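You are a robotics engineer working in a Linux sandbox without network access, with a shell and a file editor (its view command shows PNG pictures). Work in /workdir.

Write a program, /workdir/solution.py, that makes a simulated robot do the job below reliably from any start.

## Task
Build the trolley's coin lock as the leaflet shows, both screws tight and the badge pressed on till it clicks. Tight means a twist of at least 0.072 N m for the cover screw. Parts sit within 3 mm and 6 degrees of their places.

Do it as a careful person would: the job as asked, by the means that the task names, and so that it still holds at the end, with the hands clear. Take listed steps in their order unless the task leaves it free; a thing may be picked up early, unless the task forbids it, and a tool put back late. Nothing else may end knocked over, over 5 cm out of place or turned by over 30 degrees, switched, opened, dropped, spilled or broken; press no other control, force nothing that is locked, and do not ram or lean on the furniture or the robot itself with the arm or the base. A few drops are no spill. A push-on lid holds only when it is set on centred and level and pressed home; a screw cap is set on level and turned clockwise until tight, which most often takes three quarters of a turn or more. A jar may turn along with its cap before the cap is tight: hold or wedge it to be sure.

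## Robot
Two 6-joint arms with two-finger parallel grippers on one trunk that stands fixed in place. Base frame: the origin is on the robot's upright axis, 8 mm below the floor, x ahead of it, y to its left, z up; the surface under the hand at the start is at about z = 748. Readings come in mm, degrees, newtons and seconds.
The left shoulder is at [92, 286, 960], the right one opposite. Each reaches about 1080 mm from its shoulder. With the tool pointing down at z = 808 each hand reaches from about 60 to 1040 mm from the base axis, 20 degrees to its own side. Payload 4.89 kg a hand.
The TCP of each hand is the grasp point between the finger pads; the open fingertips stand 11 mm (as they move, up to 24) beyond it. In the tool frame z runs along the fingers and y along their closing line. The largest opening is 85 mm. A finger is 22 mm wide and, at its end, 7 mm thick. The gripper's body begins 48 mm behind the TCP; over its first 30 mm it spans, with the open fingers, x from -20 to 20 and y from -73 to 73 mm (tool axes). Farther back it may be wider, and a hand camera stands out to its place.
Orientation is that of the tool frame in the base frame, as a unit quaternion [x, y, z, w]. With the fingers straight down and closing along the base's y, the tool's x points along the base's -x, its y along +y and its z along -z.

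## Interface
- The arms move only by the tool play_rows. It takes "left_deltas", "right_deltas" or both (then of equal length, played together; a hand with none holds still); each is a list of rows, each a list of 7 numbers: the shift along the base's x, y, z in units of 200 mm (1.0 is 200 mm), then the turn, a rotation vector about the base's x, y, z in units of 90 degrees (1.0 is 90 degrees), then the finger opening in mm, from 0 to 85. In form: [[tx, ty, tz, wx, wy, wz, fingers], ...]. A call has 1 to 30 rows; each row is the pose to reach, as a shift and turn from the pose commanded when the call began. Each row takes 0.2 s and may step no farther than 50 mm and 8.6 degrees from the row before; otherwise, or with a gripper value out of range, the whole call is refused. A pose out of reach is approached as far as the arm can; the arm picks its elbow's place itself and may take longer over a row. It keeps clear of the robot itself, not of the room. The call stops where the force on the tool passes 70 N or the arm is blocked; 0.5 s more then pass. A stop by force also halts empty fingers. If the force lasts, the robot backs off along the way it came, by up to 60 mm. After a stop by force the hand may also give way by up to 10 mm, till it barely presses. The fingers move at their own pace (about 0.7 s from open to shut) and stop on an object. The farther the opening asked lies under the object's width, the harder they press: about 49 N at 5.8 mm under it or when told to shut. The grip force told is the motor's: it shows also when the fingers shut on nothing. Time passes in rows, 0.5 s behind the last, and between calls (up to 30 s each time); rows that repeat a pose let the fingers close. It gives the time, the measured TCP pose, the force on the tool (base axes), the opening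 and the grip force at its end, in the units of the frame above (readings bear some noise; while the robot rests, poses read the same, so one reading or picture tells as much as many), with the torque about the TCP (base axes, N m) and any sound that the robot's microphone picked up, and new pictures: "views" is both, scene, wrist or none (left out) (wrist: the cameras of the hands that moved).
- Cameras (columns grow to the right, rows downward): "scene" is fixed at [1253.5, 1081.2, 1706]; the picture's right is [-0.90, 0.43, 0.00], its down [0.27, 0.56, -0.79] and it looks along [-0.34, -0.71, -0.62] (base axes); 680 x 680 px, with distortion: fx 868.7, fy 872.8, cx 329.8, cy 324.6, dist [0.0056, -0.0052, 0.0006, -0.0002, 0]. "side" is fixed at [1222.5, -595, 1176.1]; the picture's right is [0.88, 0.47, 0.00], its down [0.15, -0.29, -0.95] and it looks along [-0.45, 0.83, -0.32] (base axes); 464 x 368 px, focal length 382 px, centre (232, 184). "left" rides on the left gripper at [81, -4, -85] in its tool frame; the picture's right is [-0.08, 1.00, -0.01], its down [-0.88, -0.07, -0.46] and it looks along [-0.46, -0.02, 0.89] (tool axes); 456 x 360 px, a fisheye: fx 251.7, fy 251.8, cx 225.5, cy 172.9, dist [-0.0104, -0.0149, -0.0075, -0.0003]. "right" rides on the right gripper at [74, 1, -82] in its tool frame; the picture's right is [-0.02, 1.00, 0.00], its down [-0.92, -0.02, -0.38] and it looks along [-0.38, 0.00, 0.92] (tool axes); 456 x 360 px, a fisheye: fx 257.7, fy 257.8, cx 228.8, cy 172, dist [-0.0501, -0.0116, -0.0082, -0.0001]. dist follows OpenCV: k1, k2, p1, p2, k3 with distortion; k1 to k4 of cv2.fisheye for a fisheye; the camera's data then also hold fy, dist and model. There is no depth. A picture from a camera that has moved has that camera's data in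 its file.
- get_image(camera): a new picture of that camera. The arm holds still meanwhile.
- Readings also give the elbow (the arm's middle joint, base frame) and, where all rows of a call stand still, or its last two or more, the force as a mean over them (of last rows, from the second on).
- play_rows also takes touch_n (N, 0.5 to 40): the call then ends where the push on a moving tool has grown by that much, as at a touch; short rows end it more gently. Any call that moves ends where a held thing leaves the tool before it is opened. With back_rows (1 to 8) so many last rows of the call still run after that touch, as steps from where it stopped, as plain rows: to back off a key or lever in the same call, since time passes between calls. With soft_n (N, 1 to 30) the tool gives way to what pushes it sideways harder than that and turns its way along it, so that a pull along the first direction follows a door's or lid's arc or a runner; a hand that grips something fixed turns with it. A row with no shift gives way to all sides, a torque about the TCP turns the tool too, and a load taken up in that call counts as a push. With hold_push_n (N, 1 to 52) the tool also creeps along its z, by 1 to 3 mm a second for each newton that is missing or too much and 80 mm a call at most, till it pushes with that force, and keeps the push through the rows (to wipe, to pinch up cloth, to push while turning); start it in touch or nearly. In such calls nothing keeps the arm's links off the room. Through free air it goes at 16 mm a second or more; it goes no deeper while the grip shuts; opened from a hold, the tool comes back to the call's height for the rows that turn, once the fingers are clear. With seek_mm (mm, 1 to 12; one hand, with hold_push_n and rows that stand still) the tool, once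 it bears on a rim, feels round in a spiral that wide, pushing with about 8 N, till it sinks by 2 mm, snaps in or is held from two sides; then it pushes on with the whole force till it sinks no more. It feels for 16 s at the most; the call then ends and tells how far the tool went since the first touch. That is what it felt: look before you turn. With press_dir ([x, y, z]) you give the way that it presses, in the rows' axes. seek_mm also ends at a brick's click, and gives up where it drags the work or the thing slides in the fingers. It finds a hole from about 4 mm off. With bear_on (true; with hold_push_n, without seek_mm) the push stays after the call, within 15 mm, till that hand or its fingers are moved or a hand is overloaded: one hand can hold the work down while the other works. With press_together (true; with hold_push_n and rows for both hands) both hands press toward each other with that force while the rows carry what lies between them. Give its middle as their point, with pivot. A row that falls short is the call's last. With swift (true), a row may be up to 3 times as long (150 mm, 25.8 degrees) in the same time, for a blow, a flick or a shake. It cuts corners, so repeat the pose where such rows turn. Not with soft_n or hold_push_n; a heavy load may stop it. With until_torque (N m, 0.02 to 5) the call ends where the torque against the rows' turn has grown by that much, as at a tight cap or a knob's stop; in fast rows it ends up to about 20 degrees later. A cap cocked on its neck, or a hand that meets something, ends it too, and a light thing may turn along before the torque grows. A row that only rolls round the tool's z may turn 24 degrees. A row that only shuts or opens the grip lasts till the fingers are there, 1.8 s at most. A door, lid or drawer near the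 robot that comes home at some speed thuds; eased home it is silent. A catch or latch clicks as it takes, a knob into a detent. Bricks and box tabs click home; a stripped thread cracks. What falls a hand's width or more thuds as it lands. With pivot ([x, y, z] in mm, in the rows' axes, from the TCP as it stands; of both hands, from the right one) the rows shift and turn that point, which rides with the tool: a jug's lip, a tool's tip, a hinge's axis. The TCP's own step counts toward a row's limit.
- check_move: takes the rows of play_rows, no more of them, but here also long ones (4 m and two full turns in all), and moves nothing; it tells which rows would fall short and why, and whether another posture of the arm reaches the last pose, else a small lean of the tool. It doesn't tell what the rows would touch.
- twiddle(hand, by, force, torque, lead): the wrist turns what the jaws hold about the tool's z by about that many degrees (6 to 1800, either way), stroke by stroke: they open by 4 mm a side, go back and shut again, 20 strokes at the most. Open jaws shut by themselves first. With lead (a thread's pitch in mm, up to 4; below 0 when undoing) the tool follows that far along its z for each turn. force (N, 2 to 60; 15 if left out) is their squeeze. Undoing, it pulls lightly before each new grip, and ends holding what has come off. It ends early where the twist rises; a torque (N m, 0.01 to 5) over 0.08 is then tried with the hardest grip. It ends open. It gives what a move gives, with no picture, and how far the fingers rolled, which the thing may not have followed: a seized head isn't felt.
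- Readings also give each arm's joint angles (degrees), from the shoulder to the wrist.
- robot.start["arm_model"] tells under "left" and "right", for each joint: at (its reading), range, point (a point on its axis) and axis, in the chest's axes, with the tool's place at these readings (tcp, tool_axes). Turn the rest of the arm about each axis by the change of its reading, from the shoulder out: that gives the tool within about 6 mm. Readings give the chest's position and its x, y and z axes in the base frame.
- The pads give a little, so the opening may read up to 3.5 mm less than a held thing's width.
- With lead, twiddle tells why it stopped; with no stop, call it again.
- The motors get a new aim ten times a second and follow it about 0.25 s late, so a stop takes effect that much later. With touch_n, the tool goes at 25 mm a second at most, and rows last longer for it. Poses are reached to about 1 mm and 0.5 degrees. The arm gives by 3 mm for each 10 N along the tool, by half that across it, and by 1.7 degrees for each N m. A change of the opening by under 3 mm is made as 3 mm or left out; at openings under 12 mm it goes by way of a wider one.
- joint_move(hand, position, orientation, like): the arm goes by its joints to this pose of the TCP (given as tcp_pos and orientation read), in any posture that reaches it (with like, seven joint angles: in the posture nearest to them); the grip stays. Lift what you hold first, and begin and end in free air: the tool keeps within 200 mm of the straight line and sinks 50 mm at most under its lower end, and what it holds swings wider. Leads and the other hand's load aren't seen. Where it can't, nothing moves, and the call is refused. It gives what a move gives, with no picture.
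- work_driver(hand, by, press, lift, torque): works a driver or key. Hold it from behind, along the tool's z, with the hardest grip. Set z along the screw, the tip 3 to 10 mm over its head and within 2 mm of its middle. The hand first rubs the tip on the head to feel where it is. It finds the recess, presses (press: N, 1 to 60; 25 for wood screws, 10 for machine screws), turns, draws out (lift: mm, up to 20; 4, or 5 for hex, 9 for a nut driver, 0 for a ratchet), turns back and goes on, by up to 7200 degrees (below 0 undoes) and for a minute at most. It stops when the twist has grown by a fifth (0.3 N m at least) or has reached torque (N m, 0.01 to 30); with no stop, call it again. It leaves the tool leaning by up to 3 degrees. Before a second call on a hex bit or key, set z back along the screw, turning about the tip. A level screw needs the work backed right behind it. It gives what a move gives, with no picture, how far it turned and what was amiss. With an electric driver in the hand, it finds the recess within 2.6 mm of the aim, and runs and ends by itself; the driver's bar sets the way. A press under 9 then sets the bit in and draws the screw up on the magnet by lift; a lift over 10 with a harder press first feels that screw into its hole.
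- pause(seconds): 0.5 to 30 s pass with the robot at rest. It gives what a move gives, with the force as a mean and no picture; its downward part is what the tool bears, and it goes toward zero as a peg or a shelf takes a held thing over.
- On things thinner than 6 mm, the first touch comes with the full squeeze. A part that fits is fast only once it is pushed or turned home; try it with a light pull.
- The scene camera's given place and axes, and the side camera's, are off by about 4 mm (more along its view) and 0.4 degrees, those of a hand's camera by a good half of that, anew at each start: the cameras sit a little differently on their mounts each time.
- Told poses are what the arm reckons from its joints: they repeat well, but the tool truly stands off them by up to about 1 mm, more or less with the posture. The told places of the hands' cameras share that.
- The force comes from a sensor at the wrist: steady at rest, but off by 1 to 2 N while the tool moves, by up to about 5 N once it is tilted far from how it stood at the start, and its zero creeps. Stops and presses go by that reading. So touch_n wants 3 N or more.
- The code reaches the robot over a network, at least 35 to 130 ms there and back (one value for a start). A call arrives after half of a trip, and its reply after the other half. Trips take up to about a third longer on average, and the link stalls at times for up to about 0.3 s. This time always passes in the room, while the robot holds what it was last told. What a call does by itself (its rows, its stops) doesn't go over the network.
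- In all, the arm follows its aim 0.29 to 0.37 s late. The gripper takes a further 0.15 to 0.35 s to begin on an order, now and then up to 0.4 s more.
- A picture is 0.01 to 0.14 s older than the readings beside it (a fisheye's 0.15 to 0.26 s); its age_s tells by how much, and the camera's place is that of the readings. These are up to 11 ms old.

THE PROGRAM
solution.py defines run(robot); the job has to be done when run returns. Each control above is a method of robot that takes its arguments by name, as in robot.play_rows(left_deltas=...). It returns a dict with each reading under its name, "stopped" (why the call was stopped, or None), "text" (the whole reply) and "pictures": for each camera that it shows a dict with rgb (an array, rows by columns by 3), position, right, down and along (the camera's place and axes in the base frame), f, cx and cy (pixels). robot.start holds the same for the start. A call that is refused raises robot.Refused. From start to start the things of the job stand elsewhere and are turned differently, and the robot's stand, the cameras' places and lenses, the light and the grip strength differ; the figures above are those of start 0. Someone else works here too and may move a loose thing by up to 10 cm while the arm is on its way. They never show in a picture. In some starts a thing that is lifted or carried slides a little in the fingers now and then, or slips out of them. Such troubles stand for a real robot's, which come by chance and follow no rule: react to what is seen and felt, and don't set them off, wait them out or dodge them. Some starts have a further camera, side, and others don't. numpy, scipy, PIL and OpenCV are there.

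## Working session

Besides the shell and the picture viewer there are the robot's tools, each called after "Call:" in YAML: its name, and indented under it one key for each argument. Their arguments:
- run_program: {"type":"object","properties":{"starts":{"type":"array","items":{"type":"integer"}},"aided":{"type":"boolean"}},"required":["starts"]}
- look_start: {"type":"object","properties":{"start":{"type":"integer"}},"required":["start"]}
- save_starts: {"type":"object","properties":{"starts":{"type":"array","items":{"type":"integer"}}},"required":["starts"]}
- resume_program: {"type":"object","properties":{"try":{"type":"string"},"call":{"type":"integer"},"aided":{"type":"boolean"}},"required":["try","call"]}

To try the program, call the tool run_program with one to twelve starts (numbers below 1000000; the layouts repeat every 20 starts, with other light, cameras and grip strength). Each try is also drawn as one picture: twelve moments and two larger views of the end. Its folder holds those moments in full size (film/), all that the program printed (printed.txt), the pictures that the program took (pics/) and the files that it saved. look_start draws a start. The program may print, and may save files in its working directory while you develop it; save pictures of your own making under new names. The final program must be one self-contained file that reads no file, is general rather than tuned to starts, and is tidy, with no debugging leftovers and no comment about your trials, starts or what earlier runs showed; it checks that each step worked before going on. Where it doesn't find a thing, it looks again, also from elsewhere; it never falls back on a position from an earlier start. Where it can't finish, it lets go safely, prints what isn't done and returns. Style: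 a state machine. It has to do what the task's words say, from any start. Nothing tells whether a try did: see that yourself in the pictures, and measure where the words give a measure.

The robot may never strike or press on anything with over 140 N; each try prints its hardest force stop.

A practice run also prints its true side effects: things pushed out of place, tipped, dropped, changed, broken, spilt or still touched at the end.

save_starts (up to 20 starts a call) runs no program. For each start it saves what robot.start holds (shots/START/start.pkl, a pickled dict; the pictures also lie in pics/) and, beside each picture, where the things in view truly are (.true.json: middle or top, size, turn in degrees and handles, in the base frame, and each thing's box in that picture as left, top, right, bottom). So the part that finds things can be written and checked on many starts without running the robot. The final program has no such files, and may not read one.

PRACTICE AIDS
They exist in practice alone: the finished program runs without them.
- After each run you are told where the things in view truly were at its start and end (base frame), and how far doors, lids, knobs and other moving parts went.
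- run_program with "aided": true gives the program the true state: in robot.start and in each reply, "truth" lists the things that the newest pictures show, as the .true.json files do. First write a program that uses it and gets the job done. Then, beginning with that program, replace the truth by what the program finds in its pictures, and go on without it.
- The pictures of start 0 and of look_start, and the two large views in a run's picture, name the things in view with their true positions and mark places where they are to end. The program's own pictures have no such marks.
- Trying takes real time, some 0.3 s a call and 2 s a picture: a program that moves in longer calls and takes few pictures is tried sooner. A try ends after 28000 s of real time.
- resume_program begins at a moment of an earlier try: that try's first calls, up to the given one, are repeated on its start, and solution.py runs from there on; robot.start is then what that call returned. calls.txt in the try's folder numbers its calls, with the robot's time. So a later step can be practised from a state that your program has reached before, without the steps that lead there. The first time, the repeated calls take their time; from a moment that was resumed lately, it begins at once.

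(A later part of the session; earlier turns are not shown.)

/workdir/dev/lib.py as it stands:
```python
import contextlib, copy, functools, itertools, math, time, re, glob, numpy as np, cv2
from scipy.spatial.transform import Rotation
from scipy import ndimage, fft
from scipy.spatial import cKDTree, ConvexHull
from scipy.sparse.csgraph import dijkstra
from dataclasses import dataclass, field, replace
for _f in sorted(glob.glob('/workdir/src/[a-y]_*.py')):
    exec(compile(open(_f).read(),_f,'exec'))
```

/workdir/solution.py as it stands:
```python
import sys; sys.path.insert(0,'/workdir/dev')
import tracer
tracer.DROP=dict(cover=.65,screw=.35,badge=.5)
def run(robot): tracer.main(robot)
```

```bash
cd /workdir && cat src/h_parts.py src/i_grasps.py
```

```text
# ---------------------------------------------------------------------------
# The kinds of part, how the fingers may hold them, and the leaflet's steps
# ---------------------------------------------------------------------------

STANDING = np.eye(4)
LOWEST_TIPS = 0.7
LENGTHWISE, ACROSS, ENDWISE = (1, 0, 0), (0, 1, 0), (0, 0, 1)
UNSEEN = math.inf


@dataclass(frozen=True)
class Hold:
    """A patch of a part for the pads, which close along line.

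    They reach past its point by up to reach, but while the part stands, no farther down than to the height tips.
    """

    point: tuple
    line: tuple
    width: float
    tips: float = 2.5
    cost: float = 0.0
    squeeze: float = 7.0
    most_lean: float = 90.0
    reach: float = 22.0

    def closing(self, pose):
        """The direction in which the pads close, for a pose of the part."""
        return pose[:3, :3] @ self.line

    def suits(self, rest, lean):
        return abs(self.closing(rest)[2]) < 0.2 and abs(lean) <= self.most_lean

    def grasp(self, flip, lean, rest=STANDING):
        """The tool's pose in the part's frame, leant about the closing line; rest is how the part lies."""
        point, (x, y, _) = carry(rest, self.point), self.closing(rest)
        depth, angle = point[2] - (LOWEST_TIPS if tilt_of(rest) else self.tips), math.radians(abs(lean))
        inset = min(PAD_HALF_WIDTH, 0.4 * depth / max(math.sin(angle), 1e-6))
        behind = min((depth - inset * math.sin(angle)) / math.cos(angle), self.reach)
        on_pad = shift(math.copysign(PAD_HALF_WIDTH - inset, -lean), 0, fingertip(self.width) - behind)
        return inverse(rest) @ level(*point, math.degrees(math.atan2(-x, y)) + flip) @ turn(y=lean) @ DOWN @ inverse(on_pad)


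@dataclass(eq=False)
class Kind:
    """A kind of part.

    holds serve to seat it, other_holds only to shift it or set it upright. It looks the same turned by any of
    its turns, and may come to lie with any of ups pointing up. It enters its seat at the height entry, which
    for a threaded one is a pin or a narrow hole. It may stand askew by sway degrees. Seen in the fingers, a
    change of its pose counts only where it passes the blur given for that shift or turn.
    """

    name: str
    shape: Shape
    holds: list
    other_holds: list = field(default_factory=list)
    turns: tuple = (0,)
    ups: tuple = ()
    entry: float = POCKET_DEPTH
    threaded: bool = False
    sway: float = 0.01
    blur: tuple = (2, 2, 1.8, 6, 6, 3)

    def rests(self):
        return [STANDING, *map(self.shape.resting, self.ups)]


ANY_WAY = tuple(range(0, 180, 15))
FRONT, BACK, LEFT, RIGHT, UNDERSIDE = (1, 0, 0), (-1, 0, 0), (0, 1, 0), (0, -1, 0), (0, 0, -1)
CHAIN_ANCHOR = Kind(
    "chain anchor", ANCHOR, [Hold((0, 0, 11.5), ACROSS, 16, 6.5)],
    [Hold((0, 0, 9), ACROSS, 16), Hold((-12, 0, 7.5), LENGTHWISE, 36, cost=15), Hold((-24, 0, 7.5), ACROSS, 12.7, cost=40),
     Hold((0, 0, 7.5), ENDWISE, 15)], ups=(LEFT, BACK))
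LOCKING_SLIDE = Kind(
    "locking slide", SLIDE, [Hold((-7, 0, 11.5), ACROSS, 10, 6.5)],
    [*[Hold((x, 0, 9), ACROSS, 10, cost=abs(x) / 2) for x in (-12, 0, 12)], Hold((0, 0, 9), LENGTHWISE, 36),
     Hold((0, 0, 7.5), ENDWISE, 15)], (0, 180), (LEFT,))
PAWL_BUFFER = Kind(
    "pawl buffer", BUFFER, [Hold((0, 0, 13.5), ACROSS, 8, 10)], [Hold((0, 0, 8), ENDWISE, 16)], ANY_WAY, (FRONT,),
    sway=4, blur=(2, 2, 2.5, 6, 11, UNSEEN))
LOCK_PAWL = Kind(
    "pawl", PAWL, [Hold((-12, side * 7.5, 8), LENGTHWISE, 36, 4, squeeze=3, most_lean=6) for side in SIDES],
    [Hold((-12, 0, 6.5), LENGTHWISE, 36, squeeze=3), Hold((0, 0, 6.5), ACROSS, 12), Hold((-18, 0, 6.5), ACROSS, 7),
     *[Hold((x, 0, 5.2), ENDWISE, 10.4) for x in (0, -18)]],
    ups=((0.11, 1, 0), (0.11, -1, 0)), entry=16, threaded=True, blur=(2, 2, 1.8, 6, 6, 1.5))
GUIDE_PLATE = Kind(
    "guide plate", PLATE, [Hold((-15, 0, 7), ACROSS, 2, 3.4)],
    [Hold((-12, side * 9, 1), LENGTHWISE, 35.7, LOWEST_TIPS, cost=80, squeeze=3) for side in SIDES],
    ups=[(0, side * y, z) for side in SIDES for y, z in ((0.47, -0.88), (0.85, 0.53))], entry=6)
COIN_DRAWER = Kind(
    "coin drawer", DRAWER, [Hold((5, 0, 11.5), ACROSS, 28, 6.5)],
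    [*[Hold((x, 0, 10), ACROSS, 28, cost=abs(x - 8) / 2) for x in (-8, 10, 28)], Hold((10.8, 0, 10), LENGTHWISE, 61),
     Hold((5, 0, 7.3), ENDWISE, 14.6)], ups=(LEFT, RIGHT, UNDERSIDE))
LOCK_COVER = Kind(
    "lock cover", COVER, [Hold((x, 0, 17), ACROSS, 58, 6, abs(x) / 3) for x in (0, -15, 15, -30, 30, 42)],
    [Hold((x, 0, 15), ACROSS, 58, 3, abs(x) / 3) for x in (-42, 42)]
    + [Hold((x, side * y, 4), line, 2.6, cost=50, reach=10) for side in SIDES
       for x, y, line in ((-38, 27.7, ACROSS), (-8, 27.7, ACROSS), (38, 27.7, ACROSS), (-56.7, 12, LENGTHWISE))],
    ups=(FRONT, (-0.043, 0, -1)), entry=20)
COVER_SCREW = Kind(
    "cover screw", SCREW, [Hold((0, 0, 31.5), ACROSS, 8.7, 26.5)], [Hold((0, 0, 16.5), ENDWISE, 33, squeeze=4)],
    ANY_WAY, ((1, 0, 0.08),), entry=24.5, threaded=True, sway=3, blur=(2, 2, UNSEEN, 2, 3, UNSEEN))
COIN_BADGE = Kind(
    "coin badge", BADGE, [Hold((0, 0, 8.5), ACROSS, 34, 5), Hold((0, 0, 8.5), LENGTHWISE, 24, 5)],
    [Hold((0, 0, 7), ACROSS, 34), Hold((0, 0, 7), LENGTHWISE, 24), Hold((0, 0, 5.5), ENDWISE, 11)],
    ups=(FRONT, BACK, UNDERSIDE))
SCREWDRIVER = Kind(
    "screwdriver", DRIVER, [Hold((0, 0, 185), ACROSS, 45, 163, squeeze=45)], turns=(0, 180),
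    entry=64, threaded=True, sway=1, blur=(0, 0, 0, 0, 0, UNSEEN))

SCREW_HEAD = (0, 0, 33)
STEPS = [(CHAIN_ANCHOR, shift(-44, 0, -POCKET_DEPTH)), (LOCKING_SLIDE, shift(-12, 0, -POCKET_DEPTH)),
         *[(PAWL_BUFFER, shift(-24, side * 21.2, -POCKET_DEPTH)) for side in SIDES],
         *[(LOCK_PAWL, shift(-2, side * 12.5, 0)) for side in SIDES],
         (GUIDE_PLATE, shift(-2, 0, 10.4)), (COIN_DRAWER, shift(33, 0, -POCKET_DEPTH)), (LOCK_COVER, shift()),
         *[(COVER_SCREW, shift(17, side * 20, -0.5)) for side in SIDES], (COIN_BADGE, shift(-26, 0, 24))]
# ---------------------------------------------------------------------------
# Choosing an arm and a grasp
# ---------------------------------------------------------------------------

HOVER = 42.0
PICK_PLAY = 12.0
RELEASE_PLAY = 5.0
LEAST_OPENING = 13.0
HOLD_SLACK = 2.5
DRAG_HOVER = 5.0
DRIVER_LIFT = 80.0
DRIVER_HOVER = 18.0
SLIGHT_LEANS = range(-15, 16, 3)
WIDE_LEANS = range(-66, 67, 6)


@dataclass(eq=False)
class Way:
    """A way to carry or drag a part from start to goal, which may be its seat. grasp is the tool's pose in the part's frame."""

    cost: float
    arm: Arm
    hold: Hold
    grasp: np.ndarray
    opening: float
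    start: np.ndarray = None
    goal: np.ndarray = None
    seats: bool = False
    drags: bool = False


def strains(arm, tools, opening, crates, hover=HOVER, shut=None):
    """How awkward it is to work at each tool pose and to hover over it; infinite where it can't be done."""
    tools = np.asarray(tools).reshape(-1, 4, 4)
    balls = arm.balls(opening and max(opening, LEAST_OPENING))
    costs = 0.7 * np.maximum(0, 20 - arm.linkage.solve(tools)[0])
    for rise, riders in [(0, balls), (hover, balls), (hover / 3, balls)] + ([(0, arm.balls(shut))] if shut else []):
        open_yet = np.flatnonzero(costs < np.inf)
        costs[open_yet[clearances(arm.linkage, shift(z=rise) @ tools[open_yet], riders, crates) < 0.4]] = np.inf
    open_yet = costs < np.inf
    costs[open_yet] += np.maximum(0, 12 - clearances(arm.linkage, tools[open_yet], balls[balls[:, 3] > 5], crates))
    return costs


def best_first(ways):
    return sorted((way for way in ways if way.cost < np.inf), key=lambda way: way.cost)


def bars_itself(shape, pose, way):
    """Whether a thing at a pose would itself keep the open gripper from coming down to the way's grasp."""
    balls, back = way.arm.balls(way.opening), inverse(pose)
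    undersides = carry(pose @ way.grasp, balls[:, None, :3]) + balls[:, 3:, None] * unit(np.insert(around(2), 2, -1, 1))
    return shape.hides(carry(back, undersides.reshape(-1, 3)), 1e5 * back[:3, 2]).any()


def pickings(ways, starts, crates, hover=HOVER):
    """Those of the ways that can take the part up, for each pose in starts."""
    found, groups = [], {}
    for way in ways:
        groups.setdefault((way.arm, way.opening, way.hold.width), []).append(way)
    for (arm, opening, width), group in groups.items():
        pairs = list(itertools.product(group, starts))
        costs = strains(arm, [start @ way.grasp for way, start in pairs], opening, crates, hover, width)
        found += [replace(way, cost=way.cost + cost, start=start) for (way, start), cost in zip(pairs, costs)]
    return best_first(found)


class Planner:
    """Finds ways to bring one part to its seat, if need be by way of other spots of the table."""

    def __init__(self, arms, bench, part):
        self.arms, self.bench, self.part, self.kind = arms, bench, part, part.kind
        self.pose, self.rest, self.crates = part.levelled, part.rest, bench.obstacles(part)
        self.starts = [self.pose] if part.tipped else [self.pose @ turn(z=angle) for angle in part.kind.turns]

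    def effort(self, seat):
        """The cost of seating the part straight from where it is."""
        ways = pickings(self.seatings(seat), self.starts, self.crates)
        return (ways[0].cost if ways else 1000) + 1000 * (not self.part.known)

    def best_way(self, seat, bearable):
        """The next thing to do with the part, as far from the leaflet as can be; or None."""
        for self.bench.closer in (0, 4, 8, 12):
            self.crates = self.bench.obstacles(self.part)
            way = self.next_way(seat, bearable)
            if way:
                return way
        return None

    def next_way(self, seat, bearable):
        """A way to seat the part or to set it upright, or to shift it first where the cost of that isn't bearable."""
        if not self.part.tipped:
            ways = self.seatings(seat)
        else:
            ways, bearable = self.droppings(seat) if self.kind is COVER_SCREW else self.rightings(), bearable + 90
        direct = next(iter(pickings(ways, self.starts, self.crates)), None)
        if ways and (direct is None or direct.cost > bearable or self.bench.is_perched(self.part)):
            return self.shifting(ways) or direct or self.dragging()
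        return direct

    def grasps(self, holds, leans):
        """The ways to set the fingers on the part as it lies."""
        ways = [Way(hold.cost + abs(lean), arm, hold, hold.grasp(flip, lean, self.rest), hold.width + PICK_PLAY)
                for arm, hold, flip, lean in itertools.product(self.arms, holds, (0, 180), leans) if hold.suits(self.rest, lean)]
        return [way for way in ways if not bars_itself(self.kind.shape, self.rest, way)]

    def all_grasps(self):
        return self.grasps(self.kind.holds + self.kind.other_holds, WIDE_LEANS)

    def placings(self, grasps, goals, ground=-np.inf):
        """For each grasp, the best of some goals (poses with costs) to hold the part at.

        Where the pads would there reach below the ground, they take it farther up, and let it go from a little higher.
        """
        ways, (poses, extras) = [], map(np.array, zip(*goals))
        for way in grasps:
            tool, opening = poses[0] @ way.grasp, way.hold.width + RELEASE_PLAY
            before, lean = norm(lean_of(self.rest @ way.grasp)), norm(lean_of(tool))
            if way.hold.suits(poses[0], 0) and lean < WIDE_LEANS.stop and not bars_itself(self.kind.shape, poses[0], way):
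                rise = max(0, ground + LOWEST_TIPS - lowest_tip(tool, opening)[2])
                drop = max(0, rise - HOLD_SLACK)
                grasp, raised = inverse(poses[0]) @ shift(z=rise - drop) @ tool, shift(z=drop) @ poses
                costs = extras + strains(way.arm, raised @ grasp, opening, self.crates)
                cost = way.cost + costs.min() + max(0, lean - before) + rise + 3 * drop
                ways.append(replace(way, cost=cost, grasp=grasp, goal=raised[costs.argmin()]))
        return best_first(ways)

    def seatings(self, seat):
        goals = [(seat @ turn(z=angle), 0) for angle in self.kind.turns]
        return [replace(way, seats=True) for way in self.placings(self.grasps(self.kind.holds, SLIGHT_LEANS), goals)]

    def droppings(self, seat):
        """The ways to bring a lying screw into its hole, as deep as the fingers allow."""
        goals = [(seat @ level(0, 0, z, angle), 3 * z) for z in range(0, 17, 4) for angle in range(0, 360, 15)]
        return [replace(way, seats=True) for way in self.placings(self.grasps(self.kind.holds, WIDE_LEANS), goals)]

    def rightings(self):
        """The ways to roll a part on toward standing upright."""
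        for rest in self.kind.rests:
            if tilt_of(rest) < tilt_of(self.rest) - 45 and tilt_of(rest @ inverse(self.rest)) < 110:
                pose = shift(*(self.part.middle - carry(rest, self.kind.shape.middle))[:2], self.bench.table) @ rest
                goals = self.free_spots(pose, around(50, 100, 160), range(0, 360, 45))
                ways = goals and self.placings(self.all_grasps, goals, self.bench.table)
                if ways:
                    return ways
        return []

    def free_spots(self, pose, offsets, angles):
        """Poses on the table to which the part may be shifted and turned, with their costs."""
        moves = [(x, y, 0, 0, 0, angle) for x, y in offsets for angle in angles]
        goals = [nudged(self.bench.on_table(self.part, pose), move, self.kind.shape.middle) for move in moves]
        return [(goal, 0.06 * norm(move) + 0.3 * (40 - room))
                for goal, move, room in zip(goals, moves, self.bench.room_for(self.part, goals))
                if room > 18 and norm((goal - self.bench.housing)[:3, 3]) < 320]

    def liftings(self, pose, skews=range(-42, 43, 6)):
        """All ways to take the part up from a pose, also leant far, or askew so that the closing fingers turn it."""
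        found = []
        for hold, skew in itertools.product(self.kind.holds + self.kind.other_holds, skews):
            slant = math.radians(abs(skew))
            opening = hold.width / math.cos(slant) + 2.5 * PAD_HALF_WIDTH * math.tan(slant) + PICK_PLAY
            if opening <= WIDEST:
                cost = 2 * hold.tips + abs(skew) + 0.03 * skew**2
                ways = [replace(way, cost=way.cost + cost, opening=opening) for way in self.all_grasps if way.hold is hold]
                found += pickings(ways, [nudged(pose, (0, 0, 0, 0, 0, skew), hold.point)], self.crates)
        return best_first(found)

    def set_downs(self, way):
        """The ways to put the part, once it is taken in some way, down on the table."""
        goals = self.free_spots(way.start, around(35, 65, 100, 140, 190, 250), (20, -20, *range(-135, 181, 45)))
        costs = strains(way.arm, [goal @ way.grasp for goal, _ in goals], way.opening, self.crates)
        return best_first(replace(way, cost=way.cost + cost + strain, goal=goal, seats=False)
                          for (goal, cost), strain in zip(goals, costs))

    def shifting(self, next_ways):
        """A way to move the part to a spot from which one of the next ways is easier, or None."""
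        groups, found = {}, []
        for way in next_ways:
            groups.setdefault((way.arm, *np.round(way.grasp[:3, 1])), []).append(way)
        favourites = [way for ways in groups.values() for way in ways[:3]]
        for lifting in self.liftings(self.pose)[:8]:
            ways = self.set_downs(lifting)
            onward = {id(way.start): way.cost for way in reversed(pickings(favourites, [way.goal for way in ways], self.crates))}
            for way in ways:
                way.cost += onward.get(id(way.goal), 150 + 0.3 * norm((way.goal - self.bench.housing)[:3, 3]))
            found += ways
            if onward:
                break
        return min(found, key=lambda way: way.cost, default=None)

    def touches(self, arm, opening):
        """The ways to set a fingertip on the part's top: shut fingers lean over their narrow side, open ones over one finger."""
        points = carry(self.pose, self.kind.shape.points)
        tops = points[points[:, 2] > points[:, 2].max() - 2.5]
        middle = np.r_[tops[:, :2].mean(0), tops[:, 2].max()]
        ways = []
        for point in [middle, *(middle + tops[[*tops[:, :2].argmin(0), *tops[:, :2].argmax(0)]]) / 2]:
            hold = Hold(carry(inverse(self.pose), point), ACROSS, opening)
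            for yaw, lean in itertools.product(range(0, 360, 20), range(-60, 61, 10)):
                tool = turn(z=yaw) @ (turn(x=lean) if opening else turn(y=lean)) @ DOWN
                grasp = inverse(self.pose) @ shift(*point - lowest_tip(tool, opening)) @ tool
                if abs(lean) > opening / 5 or not opening:
                    ways.append(Way(abs(lean) + 2 * norm(point - middle), arm, hold, grasp, opening, drags=True))
        return pickings(ways, [self.pose], self.crates, DRAG_HOVER)

    def dragging(self):
        """A way to draw the part out into the open, or None."""
        pulls, found = [], []
        for pull in around(12, 30, 55, 85)[1:] @ self.bench.housing[:2, :2].T:
            path = np.array([shift(*pull * part) @ self.pose for part in np.linspace(0, 1, 6)])
            gaps, far = self.bench.room_for(self.part, path, [0]), norm((path[-1] - self.bench.housing)[:2, 3])
            if gaps.min() > min(gaps[0], 1) - 1:
                gain = 2 * self.bench.room_for(self.part, path[-1:])[0] + 60 * bool(self.liftings(path[-1], [0]))
                stretch = min(norm(path[-1, :2, 3] - arm.linkage.base[:2]) for arm in self.arms)
                pulls.append((path, 0.2 * norm(pull) + 0.3 * max(far - 150, 0) + max(stretch - 850, 0) - gain))
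        for arm, opening in itertools.product(self.arms, (0, WIDEST)):
            touches = self.touches(arm, opening)[:80]
            for path, cost in pulls:
                ways = pickings(touches, path[-1:], self.crates)
                for pose in path[1:-1]:
                    ways = pickings(ways, [pose], self.crates, DRAG_HOVER)
                found += [replace(way, cost=way.cost + cost, start=self.pose, goal=path[-1]) for way in ways[:1]]
        return min(found, key=lambda way: way.cost, default=None)


def driver_over(arm, grasp, point, crates):
    """The strain and the pose for holding the screwdriver with its tip at a point, as upright as the arm can."""
    x, y = unit(point[:2] - arm.linkage.base[:2])
    choices = list(itertools.product(range(-90, 91, 10), range(9)))
    poses = np.array([shift(*point) @ turn(lean * y, -lean * x) @ turn(z=yaw) for yaw, lean in choices])
    costs = strains(arm, poses @ grasp, SCREWDRIVER.holds[0].width, crates, DRIVER_HOVER) + np.abs(choices) @ [0.03, 6]
    return costs.min(), poses[costs.argmin()]


def driver_pickings(arms, pose, heads, crates):
    """The ways to take the screwdriver from its block so that it can be set on all the screws' heads."""
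    ways, hold = [], SCREWDRIVER.holds[0]
    for arm, flip in itertools.product(arms, (0, 180)):
        way = Way(0, arm, hold, hold.grasp(flip, 0), hold.width + 2 * PICK_PLAY, pose)
        way.cost += strains(arm, pose @ way.grasp, way.opening, crates, DRIVER_LIFT)[0]
        way.cost += max(driver_over(arm, way.grasp, head, crates)[0] for head in heads) + flip / 20
        ways.append(way)
    return best_first(ways)
```

```bash
cd /workdir && cat src/g_arm.py src/e_things.py src/f_room.py
```

```text
# ---------------------------------------------------------------------------
# Driving one arm
# ---------------------------------------------------------------------------

ROWS_PER_CALL = 30
ROW_STEP = 42.0
ROW_TURN = 8.0
BRUSHING = 16.0


class Trouble(Exception):
    """A step didn't work out."""


class Slipped(Trouble):
    """The held thing has left the fingers."""


def gripper_crates(opening):
    """Boxes, as corners in the tool's frame, of what the hand's camera sees of its own gripper."""
    gap, tip = opening / 2, fingertip(opening)
    finger = [((-11.7, gap - 0.3, tip - 39), (11.7, gap + 8.5, tip + 0.8)),
              ((-9, gap, tip - 39), (9, gap + 15, tip - 3)),
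              ((-21, gap - 3, -75), (21, gap + 33, tip - 36)), ((-21, 0, -110), (21, 76, -46))]
    return [(np.multiply(low, (1, side, 1)), np.multiply(high, (1, side, 1))) for low, high in finger for side in SIDES]


def camera_shift(views):
    """How far a hand's camera sits off its told place, judged by the finger pads, and the support for that."""
    of_pad = [view.within(view.tool @ shift(0, side * (view.width / 2 + 3.55), fingertip(view.width)) @ turn(x=90))
              for view in views for side in SIDES]
    for view in of_pad:
        view.blinds = []
    guesses = [shift(*offset) for offset in itertools.product((-3, 0, 3), repeat=3)]
    pose, support = best_fit(PAD, guesses, of_pad, (4, 4, 4, 0.01, 0.01, 0.01))
    return shift(*-pose[:3, 3] @ of_pad[0].pose[:3, :3]), support


def camera_turn(shape, guess, views, guessed_turn):
    """How a hand's camera has to be turned about its TCP for all its views to agree on a thing's pose, and the support."""
    pivot, values = (inverse(views[0].pose) @ views[0].tool)[:3, 3], np.r_[np.zeros(6), guessed_turn, 0]

    def turn_at(trial):
        return nudged(np.eye(4), [0, 0, 0, *trial[6:]], pivot)

    def seen_at(view, trial):
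        return view.pose @ inverse(view.pose @ turn_at(trial)) @ nudged(guess, trial)

    def errors_at(trial):
        return np.concatenate([match.errors(seen_at(match.view, trial)) for match in matches])

    for reach in (4, 3, 2, 1.5, 1.5):
        matches = [EdgeMatch(view, shape, seen_at(view, values), reach) for view in views]
        weights = np.concatenate([match.share * match.strength for match in matches])
        values = settle(errors_at, values, np.array([4, 4, 4, 0.01, 0.01, 2, 0.1, 0.1, 0.1]), weights, 0.7 * reach)
    return turn_at(values), support_of(matches, errors_at(values))


def poses_along(stances, step):
    """The tool poses, one for each row, that lead through the stances in straight legs and come to rest at each."""
    poses = []
    for start, end in zip(stances, stances[1:]):
        way = end - start
        count = 1 + int(1.5 * max(norm(way[:3]) / step, (abs(way[3]) + norm(way[4:])) / ROW_TURN))
        parts = np.r_[np.arange(1, count + 1) / count, 1]
        poses += list(tool_poses(start + np.outer(parts**2 * (3 - 2 * parts), way)))
    return poses


class Arm:
    """One arm with its gripper and camera. readings is shared by both arms and holds the newest reply."""

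    def __init__(self, robot, hand, readings):
        self.robot, self.hand, self.readings = robot, hand, readings
        self.linkage = Linkage(readings["arm_model"][hand], np.array(readings["chest position"], float))
        self.aim, self.opening = self.tool, WIDEST
        self.mount = inverse(self.tool) @ View(self.picture()).told
        self.side = np.sign(self.linkage.base[1])
        self.correction, self.sounds = np.eye(4), ""

    def reading(self, name):
        return np.array(self.readings[f"{self.hand}_{name}"], float)

    @property
    def tool(self):
        pose = shift(*self.reading("tcp_pos"))
        pose[:3, :3] = Rotation.from_quat(self.reading("orientation")).as_matrix()
        return pose

    @property
    def width(self):
        return float(np.clip(self.reading("grip_width"), 0, WIDEST))

    def balls(self, opening=None):
        return gripper_balls(self.width if opening is None else opening, self.mount[:3, 3])

    def call(self, control, **arguments):
        """Runs a control of the robot. Returns why it stopped, or an empty text."""
        reply = getattr(self.robot, control)(**arguments)
        self.readings.update(reply)
        self.sounds += str(reply.get("heard") or "")
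        stopped = reply["stopped"] or ""
        if "left the tool" in stopped:
            self.aim = self.tool
            raise Slipped(f"what the {self.hand} hand held slipped out")
        return stopped

    def play(self, poses, **options):
        """Plays tool poses as rows. Returns why the arm fell short of the last one, or an empty text."""
        if norm(self.aim[:3, 3] - self.tool[:3, 3]) > 6:
            self.aim = self.tool
        for first in range(0, len(poses), ROWS_PER_CALL):
            chunk, back = poses[first:first + ROWS_PER_CALL], inverse(self.aim)
            rows = [np.r_[(pose[:3, 3] - self.aim[:3, 3]) / 200, rotation_of(pose @ back) / 90, self.opening].tolist()
                    for pose in chunk]
            stopped = self.call("play_rows", **{f"{self.hand}_deltas": rows}, **options)
            cramped = "out of reach" in self.readings["text"]
            self.aim = self.tool if stopped or cramped or "hold_push_n" in options else chunk[-1]
            if stopped or cramped and norm(self.aim[:3, 3] - chunk[-1][:3, 3]) > 4:
                return stopped or "out of reach"
        return ""

    def rest(self, rows=2, **options):
        return self.play([self.aim] * rows, **options)

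    def grip(self, opening):
        self.opening = float(np.clip(opening, 0, WIDEST))
        self.rest(3)

    def ease(self):
        """Takes off a push that is left on the tool."""
        if norm(self.reading("force")) > 6:
            self.rest(8, hold_push_n=3, soft_n=2)

    def follow(self, stances, step=ROW_STEP):
        """Goes through the stances. Where it meets something, it backs off the way it came."""
        poses = poses_along(stances, step)
        short = self.play(poses + poses[-1:])
        if short or norm(self.reading("force")) > BRUSHING:
            self.linkage.shunned.append(self.tool)
            reached = np.argmin([norm((pose - self.tool)[:3] @ [100, 0, 100, 1]) for pose in poses])
            self.play(poses_along([self.linkage.stance(pose) for pose in (self.tool, poses[max(reached - 4, 0)])], 12))
            raise Trouble(f"the {self.hand} arm was stopped ({short or 'it touches something'})")
        miss = inverse(self.aim) @ self.tool
        if norm(miss[:3, 3]) > 1.4 or norm(rotation_of(miss)) > 1:
            wanted, self.aim = self.aim, self.tool
            self.play([wanted] * 3)

    def move(self, pose, step=ROW_STEP):
        self.follow([self.linkage.stance(self.aim), self.linkage.stance(pose)], step)

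    def feel(self, pose, force=4.0, step=1.5):
        """Creeps straight toward the place of a pose. Tells whether the tool met something on the way."""
        start, way = self.aim, pose[:3, 3] - self.aim[:3, 3]
        count = 1 + int(norm(way) / step)
        stopped = self.play([shift(*way * k / count) @ start for k in range(1, count + 1)], touch_n=force)
        if "row's line" in stopped:
            self.aim = shift(*unit(way) * (unit(way) @ (self.tool - start)[:3, 3])) @ start
        return bool(stopped)

    def picture(self):
        return self.robot.get_image(camera=self.hand)["pictures"][self.hand]

    def correct(self, correction, views):
        """Takes up a correction of the camera's place, also for views already taken."""
        self.correction = correction
        for view in views:
            view.pose = view.told @ correction

    def look(self):
        view = View(self.picture(), self.correction, [crate(self.tool, *ends) for ends in gripper_crates(self.width)])
        view.tool, view.width = self.tool, self.width
        return view
# ---------------------------------------------------------------------------
# The things of the job. A part's frame is the one it has in the lock:
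# x toward the drawer, z up, with the origin on its underside.
# ---------------------------------------------------------------------------

SIDES = (1, -1)
FLOOR_HEIGHT = 60.0
POCKET_DEPTH = 5.0


def rounded_square(half, radius):
    angles = np.radians([90 * k + a for k in range(4) for a in np.linspace(1, 89, 5)])
    ring = np.stack([np.cos(angles), np.sin(angles)], 1)
    return np.sign(ring) * (half - radius) + radius * ring


HOUSING = Shape(
    [solid(oblong(0, 0, 124.8, 66.8), -12.8, 0)]
    + [solid(box(x0, x1, side * y, side * 33.4), 0, 3.5)
       for side in SIDES for x0, x1, y in ((-62.4, 62.4, 29.4), (-62.4, -58.4, 7), (58.4, 62.4, 17))]
    + [solid(disc(-2, side * 12.5, 4), 0, 14) for side in SIDES]
    + [hollow(oblong(17, side * 20, 5.1, 5.1), -9, 0) for side in SIDES]
    + [hollow(oblong(*pocket), -POCKET_DEPTH, 0) for pocket in (
        (-44, 0, 12.8, 16.8), (-12, 0, 36.8, 10.8), (33, 0, 36.8, 18.8), (-24, 21.2, 8.6, 8.6), (-24, -21.2, 8.6, 8.6))])
HANDLE = [((-14, -82, -44), (14, 82, -16)), ((-22, -24, -48), (22, 24, -12)),
          *[((-x, side * 81, -60), (x, side * 114, z)) for side in SIDES for x, z in ((20, -11), (42, -55))]]
ANCHOR = Shape([solid(oblong(0, 0, 12, 16), 0, 15), solid(box(-19.7, -5, -3.8, 3.8), 5.5, 9.5),
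                solid(disc(-24, 0, 13), 7.2, 7.8), hollow(disc(-24, 0, 6.5), 7.2, 7.8)],
               tint=(-0.17, 0.41), vivid=True, bevel=0.35, spacing=1)
SLIDE = Shape([solid(oblong(0, 0, 36, 10), 0, 15)], [(oblong(x, 0, 2, 7.7), 15) for x in (-8, 8)], bevel=1.2, spacing=1)
BUFFER = Shape([solid(disc(0, 0, 8), 0, 16)], tint=(0.62, 0.26), vivid=True, rotund=True, bevel=1, spacing=1)
PAWL = Shape([solid(disc(0, 0, 12), 0, 10.4), solid([[0, -3.7], [0, 3.7], [-27, 3], [-30, 0], [-27, -3]], 0, 10.4),
              hollow(disc(0, 0, 4.6), 0, 10.4)], tint=(0.47, 0.45), vivid=True, bevel=0.3, spacing=1)
PLATE = Shape([solid(box(-30, -5.7, -15.4, 15.4), 0, 1.4), solid(oblong(0, 0, 11.4, 35.4), 0, 1.4),
               solid(box(-26, -2, -1, 1), 1.4, 9.5)] + [hollow(disc(0, side * 12.5, 5.6), 0, 1.4) for side in SIDES],
              spacing=1)
DRAWER = Shape([solid(oblong(0, 0, 36, 18), 0, 5), solid(box(-19.5, 41.1, -13.9, 13.9), 5, 14.6),
                hollow(disc(26.1, 0, 24.5, 36), 12.5, 14.6)], tint=(0.61, 0.04), vivid=True)
COVER = Shape([solid(oblong(0, 0, 116, 58), 0, 24), hollow(oblong(0, 0, 110.8, 52.8), 0, 21.5),
               solid(oblong(-26, 0, 31.2, 41.3), 24, 27), hollow(oblong(-26, 0, 24.7, 34.6), 24, 27),
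               hollow(box(50, 58, -15.7, 15.7), 0, 10.4), hollow(box(-58, -50, -5, 5), 0, 5)]
              + [solid(disc(17, side * 20, 9), 0, 22) for side in SIDES]
              + [hollow(disc(17, side * 20, 5.9), 0, 24) for side in SIDES], tint=(-0.38, -0.33), vivid=True)
SCREW = Shape([solid(disc(0, 0, 4.9), 1.5, 30), solid(disc(0, 0, 9), 30, 33)], bevel=0.7, spacing=1)
ARROW = np.array([[-8, -1.4], [0.4, -1.4], [0.4, -4.7], [8.6, 0], [0.4, 4.7], [0.4, 1.4], [-8, 1.4]]) + [0, 8.3]
BADGE = Shape([solid(oblong(0, 0, 24, 34), 0, 11)], [(disc(0, -5.8, 15.4), 11), (disc(0, -5.8, 11.5), 11), (ARROW, 11)],
              tint=(0.41, 0.48), vivid=True, bevel=0.7, spacing=1)
STRIP = Shape([solid(box(-15, 15, -20, 63), 0, 17), solid(box(-15, 15, 63, 155), 0, 7.8)]
              + [hollow(oblong(0, y, size, size), 3, 17) for y, size in ((0, 5.5), (45, 5.5), (90, 9.4), (135, 9.4))])
CROSS = np.concatenate([np.array([[5.2, -1.3], [5.2, 1.3], [1.3, 1.3]]) @ turn(z=-90 * k)[:2, :2] for k in range(4)])
DRIVER = Shape([solid(rounded_square(20.4, 5), 116, 217.5), solid(disc(0, 0, 5), 4, 116)], [(CROSS, 220.7)],
               tint=(0.68, 0.03))
PAD = Shape([solid(np.r_[rounded_square(10.85, 4)[:10] - [0, 10.85], [[-10.85, -37], [10.85, -37]]], -3.25, 3.25)])
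CARTON_TOPS = [Shape([solid(oblong(0, 0, length, width), -1, 0)], [(oblong(0, 0, length, 48), 0)], spacing=5, cell=2)
               for length in (188, 200, 212) for width in (143, 156)]
LEAFLET_SLOPE = turn(y=60)


def leaflet_shape(width):
    return Shape([solid(box(-0.707 * width, 0, -width / 2, width / 2), -1, 0)], spacing=6, cell=2)
# ---------------------------------------------------------------------------
# The gripper's bulk, the obstacles, and routes between them
# ---------------------------------------------------------------------------

PAD_HALF_WIDTH = 11.0
WIDEST = 85.0
LINK_MARGIN = 7.0
REACH_MARGIN = 4.0


def fingertip(opening):
    """How far the fingertips stand beyond the TCP."""
    return math.sqrt(57.5**2 - (opening / 2 - 5.5) ** 2) - 33


def lowest_tip(tool, opening):
    """The middle of the fingertips' lowest edge."""
    corners = carry(tool, np.insert(oblong(0, 0, 2 * PAD_HALF_WIDTH, opening + 15), 2, fingertip(opening), 1))
    return corners[corners[:, 2] < corners[:, 2].min() + 0.01].mean(0)


def gripper_balls(opening, camera):
    """Rows of x, y, z and radius, in the tool's frame, that cover the gripper and its camera."""
    gap, tip = opening / 2, fingertip(opening)
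    finger = [(x, gap + y, tip - 1, 1) for x in np.linspace(-10, 10, 6) for y in (1, 6.5)]
    finger += [(x, gap + 3.7, tip - back, 4.5) for x in (-7, 7) for back in (6, 12, 19, 27, 35)]
    finger += [(x, gap + 9, tip - back, 4.5) for x in (-4, 4) for back in (9, 17, 26, 35)]
    finger += [(x, y, z, 11) for x in (-6, 6) for y, z in np.linspace((gap + 19, tip - 49), (58 + gap / 10, -84), 5)]
    finger += [(x, gap + 8, tip - 46, 9) for x in (-11, 11)] + [(0, 24, -70, 26), (0, 30, -95, 28)]
    body = [(0, 0, -70, 26), (-43, 0, -95, 23), (-43, 0, -110, 23), (50, 0, -108, 20), (*(camera + [5, 0, -13]), 25)]
    return np.array(finger + [(x, -y, z, radius) for x, y, z, radius in finger] + body)


def crate(pose, low, high):
    """An obstacle: a box given by two corners in a pose's frame."""
    low, high = np.asarray(low, float), np.asarray(high, float)
    return inverse(pose @ shift(*(low + high) / 2)), np.abs(high - low) / 2


def crates_for(shape, pose, margin=0.0):
    return [crate(pose, np.r_[outline.min(0), low] - margin, np.r_[outline.max(0), high] + margin)
            for outline, low, high, adds in shape.prisms if adds]


def gaps_to(crates, centres, radii, enough=40.0):
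    """For each of N sets of balls, the smallest gap to any of the boxes."""
    gaps = np.full(len(centres), enough)
    middles = centres.mean(1)
    spans = (norm(centres - middles[:, None]) + radii).max(1)
    for into, half in crates:
        near = norm(np.maximum(np.abs(carry(into, middles)) - half, 0)) < spans + enough
        outside = np.abs(carry(into, centres[near])) - half
        distance = norm(np.maximum(outside, 0)) + np.minimum(outside.max(-1), 0)
        gaps[near] = np.minimum(gaps[near], (distance - radii).min(1))
    return gaps


def clearances(linkage, tools, balls, crates):
    """For each tool pose, the gap that the arm and the balls on its tool leave; below zero it is unfit."""
    tools = np.asarray(tools).reshape(-1, 4, 4)
    spare, _, centres, radii = linkage.solve(tools)
    gaps = np.where(spare < REACH_MARGIN, spare - REACH_MARGIN - 100, 100.0)
    fit_so_far = gaps > 0
    gaps[fit_so_far] = gaps_to(crates, centres[fit_so_far], radii + LINK_MARGIN)
    fit_so_far = gaps > -30
    riders = np.einsum("nij,bj->nbi", tools[fit_so_far, :3, :3], balls[:, :3]) + tools[fit_so_far, None, :3, 3]
    gaps[fit_so_far] = np.minimum(gaps[fit_so_far], gaps_to(crates, riders, balls[:, 3]))
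    for pose in linkage.shunned:
        gaps[norm((tools - pose)[:, :3, 3]) + 200 * norm((tools - pose)[:, :3, 2]) < 35] -= 50
    return gaps


STANCE_WEIGHTS = np.array([1, 1, 1, 1.7, 4, 4])


def find_route(linkage, start, goal, balls, crates):
    """Stances that lead from one tool pose to another clear of the crates, or None."""
    ends = np.array([linkage.stance(start), linkage.stance(goal)])
    end_gaps = clearances(linkage, [start, goal], balls, crates)
    nodes = [*ends]
    for end in ends:
        inward = unit(linkage.base[:2] - end[:2])
        for rise, back, yaw, lean in itertools.product((0, 30, 70, 130, 200, 300), (-50, 0, 35, 100, 220), ends[:, 3], (1, 0)):
            nodes.append(np.r_[end[:2] + back * inward, min(end[2] + rise, max(end[2], 1180)), yaw, lean * end[4:]])
    nodes = np.r_[ends, np.unique(np.round(nodes[2:]), axis=0)]
    node_gaps = np.r_[np.inf, np.inf, clearances(linkage, tool_poses(nodes[2:]), balls, crates)]
    lengths = norm((nodes[:, None] - nodes) * STANCE_WEIGHTS)

    @functools.cache
    def passable(a, b, margin):
        stances = np.linspace(nodes[a], nodes[b], 2 + int(lengths[a, b] / 10))
        to_ends = norm((stances[:, None] - ends) * STANCE_WEIGHTS)
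        needed = np.minimum(margin, (end_gaps - 1.5 + 0.15 * np.maximum(to_ends - 30, 0)).min(1))
        return all((clearances(linkage, tool_poses(stances[pick]), balls, crates) >= needed[pick]).all()
                   for pick in (slice(1, None, 4), slice(None)))

    for margin in (15, 6, 0):
        free = node_gaps >= margin
        costs = (lengths + 60) * np.outer(free, free)
        for _ in range(400):
            before = dijkstra(costs, indices=1, return_predecessors=True)[1]
            if before[0] < 0:
                break
            route = [0]
            while route[-1] != 1:
                route.append(before[route[-1]])
            shut = next((leg for leg in zip(route, route[1:]) if not passable(*leg, margin)), None)
            if shut is None:
                return nodes[route]
            costs[shut] = costs[shut[::-1]] = 0
            tolls = 12.0 * np.isin(np.arange(len(nodes)), shut)
            costs += (tolls + tolls[:, None]) * (costs > 0)
    return None


def find_viewpoint(linkage, camera, target, distance, like, balls, crates, blinds):
    """A tool pose, oriented about like another, from which the camera looks past the blinds at a point; or None."""
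    out, liked = unit(target[:2] - linkage.base[:2]), linkage.stance(like)
    heading = math.degrees(math.atan2(out[1], out[0]))
    stances = np.array([liked] + [(0, 0, 0, heading + yaw, lean * out[1], -lean * out[0])
                                  for yaw in range(-170, 171, 17) for lean in (-12, 0, 10, 20, 30, 40)])
    turns, found = tool_poses(stances)[:, :3, :3], []
    for angles, stretch in itertools.product([(0, -5), (0, -20), (0, -35), (38, -18), (-38, -18)], (1, 1.25, 1.6)):
        ray, tools = turn(*angles)[:3, 2], tool_poses(stances)
        tools[:, :3, 3] = target - turns @ (camera + ray * distance * stretch)
        gaps = clearances(linkage, tools, balls, crates)
        hidden = hidden_by(blinds, (tools[:, :3, 3] + turns @ camera)[:, None], target + np.insert(around(9), 2, 2, 1))
        costs = (np.degrees(np.arccos(np.clip(-turns[:, 2] @ ray, -1, 1))) + 60 * (stretch - 1) + np.maximum(0, 10 - gaps)
                 + 0.3 * np.abs(stances[:, 3] - liked[3]) + 0.6 * norm(stances[:, 4:] - liked[4:]) + 120 * hidden.mean(1))
        found += list(zip(costs[gaps > 2], tools[gaps > 2]))
    return min(found, key=lambda entry: entry[0], default=(0, None))[1]
```

```bash
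cd /workdir && cat dev/tracer.py dev/res.sh dev/sub.py && ls runs | tail -15
```

```text
"""runs the production job with logging: trace.txt (detail), log.pkl (pictures), fits.pkl"""
import lib,pickle,os,time,traceback,builtins
from lib import *
np.set_printoptions(suppress=True,precision=1,linewidth=200)
F=None; LOG=[]; FITS=[]; N=[0]; LAST={}; T0=time.time()
def tr(*a): print(*a,file=F,flush=True)
def vb(show,*a): tr(('' if show else '.')+a[0],*a[1:])
def f1(v): return '('+','.join(f'{x:.1f}'.replace('-0.0','0').replace('0.0','0') if abs(x)<.05 else f'{x:.1f}' for x in v)+')'
def d6(e): return f1(e[:3,3])+(f1(rotation_of(e)) if norm(rotation_of(e))>1 else '')
SKIP=r'(time_s|left_|right_|chest|taken|hardest press|stops so far|(left|right) joints allow|stopped in row.*as much as was asked|mean force|.*sank and bears again)'
JOB=None; WAT={}
def watch():
    h=JOB and JOB.hands
    if not h or not h.load or 'truth' not in LAST: WAT.clear(); return
    T=shift(*LAST[h.arm.hand+'_tcp_pos']); T[:3,:3]=Rotation.from_quat(LAST[h.arm.hand+'_orientation']).as_matrix(); k=h.load.kind
    c=[t for t in LAST['truth'] if t['name'] in(k.name,'electric cross '+k.name)]
    if not c: return
    t=min(c,key=lambda t:norm(t['centre']-T[:3,3])); p=carry(inverse(T),t['centre']); ti=t.get('tilt',0)
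    if 'p' not in WAT: WAT.update(p=p,t=ti)
    elif norm(p-WAT['p'])>2.5: vb(3.5<norm(p-WAT['p'])<25,'  SLID',N[0],f1(p-WAT['p']),'tilt',WAT['t'],ti); WAT.update(p=p,t=ti)
class Rec:
    def __init__(s,r): s.r=r; s.start=r.start; s.Refused=r.Refused; LAST.update(r.start)
    def __getattr__(s,n):
        if n.startswith('__'): raise AttributeError(n)
        f=getattr(s.r,n)
        def g(**k):
            N[0]+=1; r=f(**k); LAST.update(r)
            for l in r['text'].split('\n'):
                if not re.match(SKIP,l): vb(not re.match('turned|stopped: the twist|the (left|right) tool went|heard: (click|snap)$',l),'    >',l.split('; the commanded')[0][:330])
            watch()
            if n=='get_image':
                p=r['pictures'][k['camera']]; LOG.append(dict(tag=LAST.get('tag'),call=N[0],cam=k['camera'],pic=p,read={a:b for a,b in LAST.items() if a not in('pictures','arm_model','text')}))
            return r
        return g
def wrapm(cls,name,fn):
    old=getattr(cls,name); setattr(cls,name,functools.wraps(old)(lambda s,*a,**k:fn(old,s,*a,**k)))
_fit=lib.fit; SUP=[]
def fit2(shape,guess,views,spread,reaches=(4,3,2,1.5),blinds=(),pivot=None):
    r=_fit(shape,guess,views,spread,reaches,blinds,pivot)
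    if len(reaches)>2: SUP.append(r)
    return r
lib.fit=fit2
def name(sh): return next((k for k,v in vars(lib).items() if v is sh),None)
def rec(sh,T,views,what): FITS.extend(dict(view=v.idx,cam=v.pose,shape=name(sh),pose=T,what=what) for v in views)
def tru(kind,T,frame):
    m=carry(T,kind.shape.middle); c=[t for t in LAST.get('truth',[]) if t['name']==kind.name or t['name']=='electric cross '+kind.name]
    if kind is SCREWDRIVER: m=carry(T,[0,0,48.5]); c=[t for t in LAST.get('truth',[]) if t['name'].endswith('shaft')]
    if not c: return ''
    t=min(c,key=lambda t:norm(t['centre']-m)); return 'true'+f1((t['centre']-m)@frame[:3,:3])+f"y{wrap(t.get('yaw',0)-90-yaw_of(T),180):.0f}t{t.get('tilt')}"
def pl(old,s,poses,**k):
    r=old(s,poses,**k); e=inverse(s.aim)@s.tool
    if not k and (norm(e[:3,3])>1.4 or norm(rotation_of(e))>1): vb(norm(e[:3,3])>3 and LAST['tag'][:6]!='finish','  miss',N[0],d6(e),f1(s.reading('force')))
    return r
wrapm(Arm,'play',pl)
def look(old,s): v=old(s); v.idx=len(LOG)-1; return v
wrapm(Arm,'look',look)
def mh(old,s,views,*a):
    H=s.housing; r=old(s,views,*a); vb(SUP[-1][1]<.5 or norm((H-s.housing)[:3,3])>1.6,f'  #{views[-1].idx} housing {SUP[-1][1]:.2f}',d6(inverse(H)@s.housing)); rec(HOUSING,s.housing,views,'housing'); return r
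wrapm(Bench,'measure_housing',mh)
def cf(old,s,part,views,*a):
    P=part.pose; r=old(s,part,views,*a)
    if part is JOB.part or not r: (not r or SUP[-1][1]<.55) and tr(f'  #{views[-1].idx} confirm {part.kind.name} {SUP[-1][1]:.2f}','' if r else 'GONE',d6(inverse(P)@SUP[-1][0])); rec(part.kind.shape,SUP[-1][0],views[-1:],'confirm')
    return r
wrapm(Bench,'confirm',cf)
def se(old,s,views,*a):
    u=[p for p in s.loose() if not p.known]; r=old(s,views,*a); vb(len(u)<8 or not all(p.known for p in u),'  search',*[f'{p.kind.name.split()[-1]}'+(f'{p.middle[:2].round().astype(int)}{yaw_of(p.pose):.0f}/{tilt_of(p.pose):.0f}' if p.known else ' MISSING') for p in u])
    for p in u:
        if p.known: rec(p.kind.shape,p.pose,views[-1:],'search')
    return r
wrapm(Bench,'search',se)
def ml(old,s,view):
    P=inverse(s.way.grasp); k=s.load.kind; old(s,view); pt=s.way.hold.point
    fr=level(*view.tool[:3,3],math.degrees(math.atan2(-view.tool[0,1],view.tool[1,1]))); G=inverse(fr)@view.tool@P; T,su=SUP[-1]; ch=not np.allclose(P,s.in_hand) and k is not SCREWDRIVER
    vb(ch or su<.45,f'  #{view.idx} load {su:.2f}','CH' if ch else '',f1(carry(T,pt)-carry(G,pt))+f1(rotation_of(T@inverse(G))),tru(k,view.tool@s.in_hand,fr)); rec(k.shape,view.tool@s.in_hand,[view],'load')
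wrapm(Hands,'measure_load',ml)
def tk(old,s,part,way,*a):
    try: return old(s,part,way,*a)
    finally: vb(way.cost>60 or not s.load or abs(s.arm.width-way.hold.width)>1.2,f'  take {way.arm.hand} cost {way.cost:.0f}',way.arm.linkage.stance(way.start@way.grasp).round().astype(int),way.hold.point,f'w {s.arm.width if s.load else LAST["w"]:.1f}/{way.hold.width} F {s.arm.reading("finger_force")} closer {s.bench.closer}')
wrapm(Hands,'take',tk)
def gr(old,s,o): LAST['w']=s.width; return old(s,o)
wrapm(Arm,'grip',gr)
def dg(old,s,part,way):
    tr('  drag',way.arm.hand,round(way.cost),way.opening,way.arm.linkage.stance(way.start@way.grasp).round().astype(int),f1((way.goal-way.start)[:2,3])); return old(s,part,way)
wrapm(Hands,'drag',dg)
def lo(old,s,goal,*a,**k):
    r=old(s,goal,*a,**k); LAST['goal']=goal; LAST['n']=N[0]; vb(r>6.5 or r<-1.9,'  lower',f1((s.arm.tool-goal)[:3,3]),'F',f1(s.arm.reading('force'))); return r
wrapm(Hands,'lower',lo)
def rl(old,s,*a,**k):
    if 'goal' in LAST and N[0]>LAST['n']: e=inverse(LAST['goal'])@s.arm.tool; vb(norm(e[:3,3])>2.8 or norm(s.arm.reading('force')[:2])>6,'  release',f1((s.arm.tool-LAST['goal'])[:3,3]),'F',f1(s.arm.reading('force')))
    return old(s,*a,**k)
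wrapm(Hands,'release',rl)
def ru(old,s,part,views,m):
    r=sorted(old(s,part,views,m),key=lambda e:-e[1]); k=part.kind
    tr('  rummage',[v.idx for v in views],*[f'{me:.2f}@{carry(T,k.shape.middle).round().astype(int)}/{tilt_of(T):.0f}' for T,me in r[:3]],tru(k,r[0][0],np.eye(4)) if r else ''); r and rec(k.shape,r[0][0],views,'search'); return r
wrapm(Bench,'rummage',ru)
def si(old,s,part,goal,views):
    k=len(SUP); r=old(s,part,goal,views); e=inverse(goal)@part.pose
    vb(not r or norm(e[:3,3])>1.7 or norm(rotation_of(e))>2.5 or SUP[k][1]<.55,f'  #{views[-1].idx} sits {r}',*[f'{su:.2f}' for _,su in SUP[k:]],d6(e),tru(part.kind,goal,s.housing)); rec(part.kind.shape,part.pose,views,'inspect'); return r
wrapm(Bench,'sits',si)
DROP={}; DS={}
def br(old,s,goal,*a):
    k=s.load.kind.name.split()[-1]; rng=DS.setdefault('rng',np.random.default_rng(int(abs(s.bench.housing[0,3])*1000)))
    DS['armed']=id(s.load) not in DS and rng.random()<DROP.get(k,0); DS[id(s.load)]=1
    return old(s,goal,*a)
wrapm(Hands,'bring',br)
def dp(old,s,poses,**k):
    if not DS.get('armed'): return old(s,poses,**k)
    DS['armed']=False; n=int(DS['rng'].integers(1,min(len(poses),25))); chunk=(list(poses)+[poses[-1]]*5)[:n+4]; back=inverse(s.aim)
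    s.call('play_rows',**{s.hand+'_deltas':[np.r_[(p[:3,3]-s.aim[:3,3])/200,rotation_of(p@back)/90,s.opening if i<n else min(85,max(13,s.width+6))].tolist() for i,p in enumerate(chunk)]})
    s.call('pause',seconds=2); s.aim=s.tool; B=JOB.bench; kind=JOB.hands.load.kind
    c=[t for t in LAST.get('truth',[]) if t['name']==kind.name and not any(p.known and norm(p.middle-t['centre'])<4 for p in B.parts)]
    tr('  DROPPED at',f1(carry(inverse(B.housing),s.tool[:3,3]).round()),*[f"-> {carry(inverse(B.housing),t['centre']).round()} t{t.get('tilt')}" for t in c]); WAT.clear()
    raise Slipped('forced')
wrapm(Arm,'play',dp)
class P(pickle.Pickler):
    def persistent_id(s,o):
        if isinstance(o,Rec): return 'robot'
        if isinstance(o,(Kind,Shape)): return name(o)
        if isinstance(o,dict) and 'time_s' in o: return 'readings'
def state(old,s,*a):
    n=old.__name__; k=s.steps[0][0].name if s.steps else ''; LAST['tag']=f'{n} {k}'
    if n not in('next_step','go_on'): tr(f'@{n} {k.split()[-1] if k else k} {N[0]}')
    if n in('go_on','plan'):
        with open(f'state{N[0]}.pkl','wb') as f: P(f).dump((s,n))
    part=s.part; seat=s.steps[0][1] if s.steps else None
    try: return old(s,*a)
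    except Exception as e: vb(str(e)!='forced','  TROUBLE',str(e)[:110],*([] if isinstance(e,(Trouble,Hopeless)) else [traceback.format_exc()[-600:]])); raise
import inspect as _i
for n,f in list(vars(Job).items()):
    if _i.isfunction(f) and n not in('__init__','run','sighting') and not n.startswith('_'): wrapm(Job,n,state)
def main(robot,resume=None,body=None):
    global F,JOB
    F=open('trace.txt','w'); R=Rec(robot)
    try:
        if resume:
            rd=dict(robot.start)
            class U(pickle.Unpickler):
                def persistent_load(s,k): return R if k=='robot' else rd if k=='readings' else getattr(lib,k)
            JOB,n=U(open(resume,'rb')).load(); JOB.survey=getattr(JOB,n); N[0]=int(re.findall(r'state(\d+)',resume)[0])
        else: JOB=Job(R)
        body(JOB) if body else JOB.run()
    finally:
        pickle.dump(LOG,open('log.pkl','wb')); pickle.dump(FITS,open('fits.pkl','wb')); tr(f'END calls {N[0]} pics {len(LOG)} t {LAST["time_s"]:.0f} real {time.time()-T0:.0f}')
cat > /workdir/solution.py <<X
import sys; sys.path.insert(0,'/workdir/dev')
import tracer${3:+,exp}
def run(robot): tracer.main(robot${1:+,'/workdir/runs/$1/state$2.pkl'}${3:+,exp.$3})
X
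def sub(f,a,b):
    f='/workdir/'+(f if '/' in f else f'src/{f}.py'); s=open(f).read()
    if s.count(a)!=1: raise SystemExit(f'SUB FAILED {f} x{s.count(a)}: {a[:70]}')
    open(f,'w').write(s.replace(a,b))
037_start118
037_start119
037_start120
037_start132
038_start121
038_start122
038_start123
038_start124
038_start125
038_start127
038_start128
038_start129
038_start130
038_start131
038_start133
```

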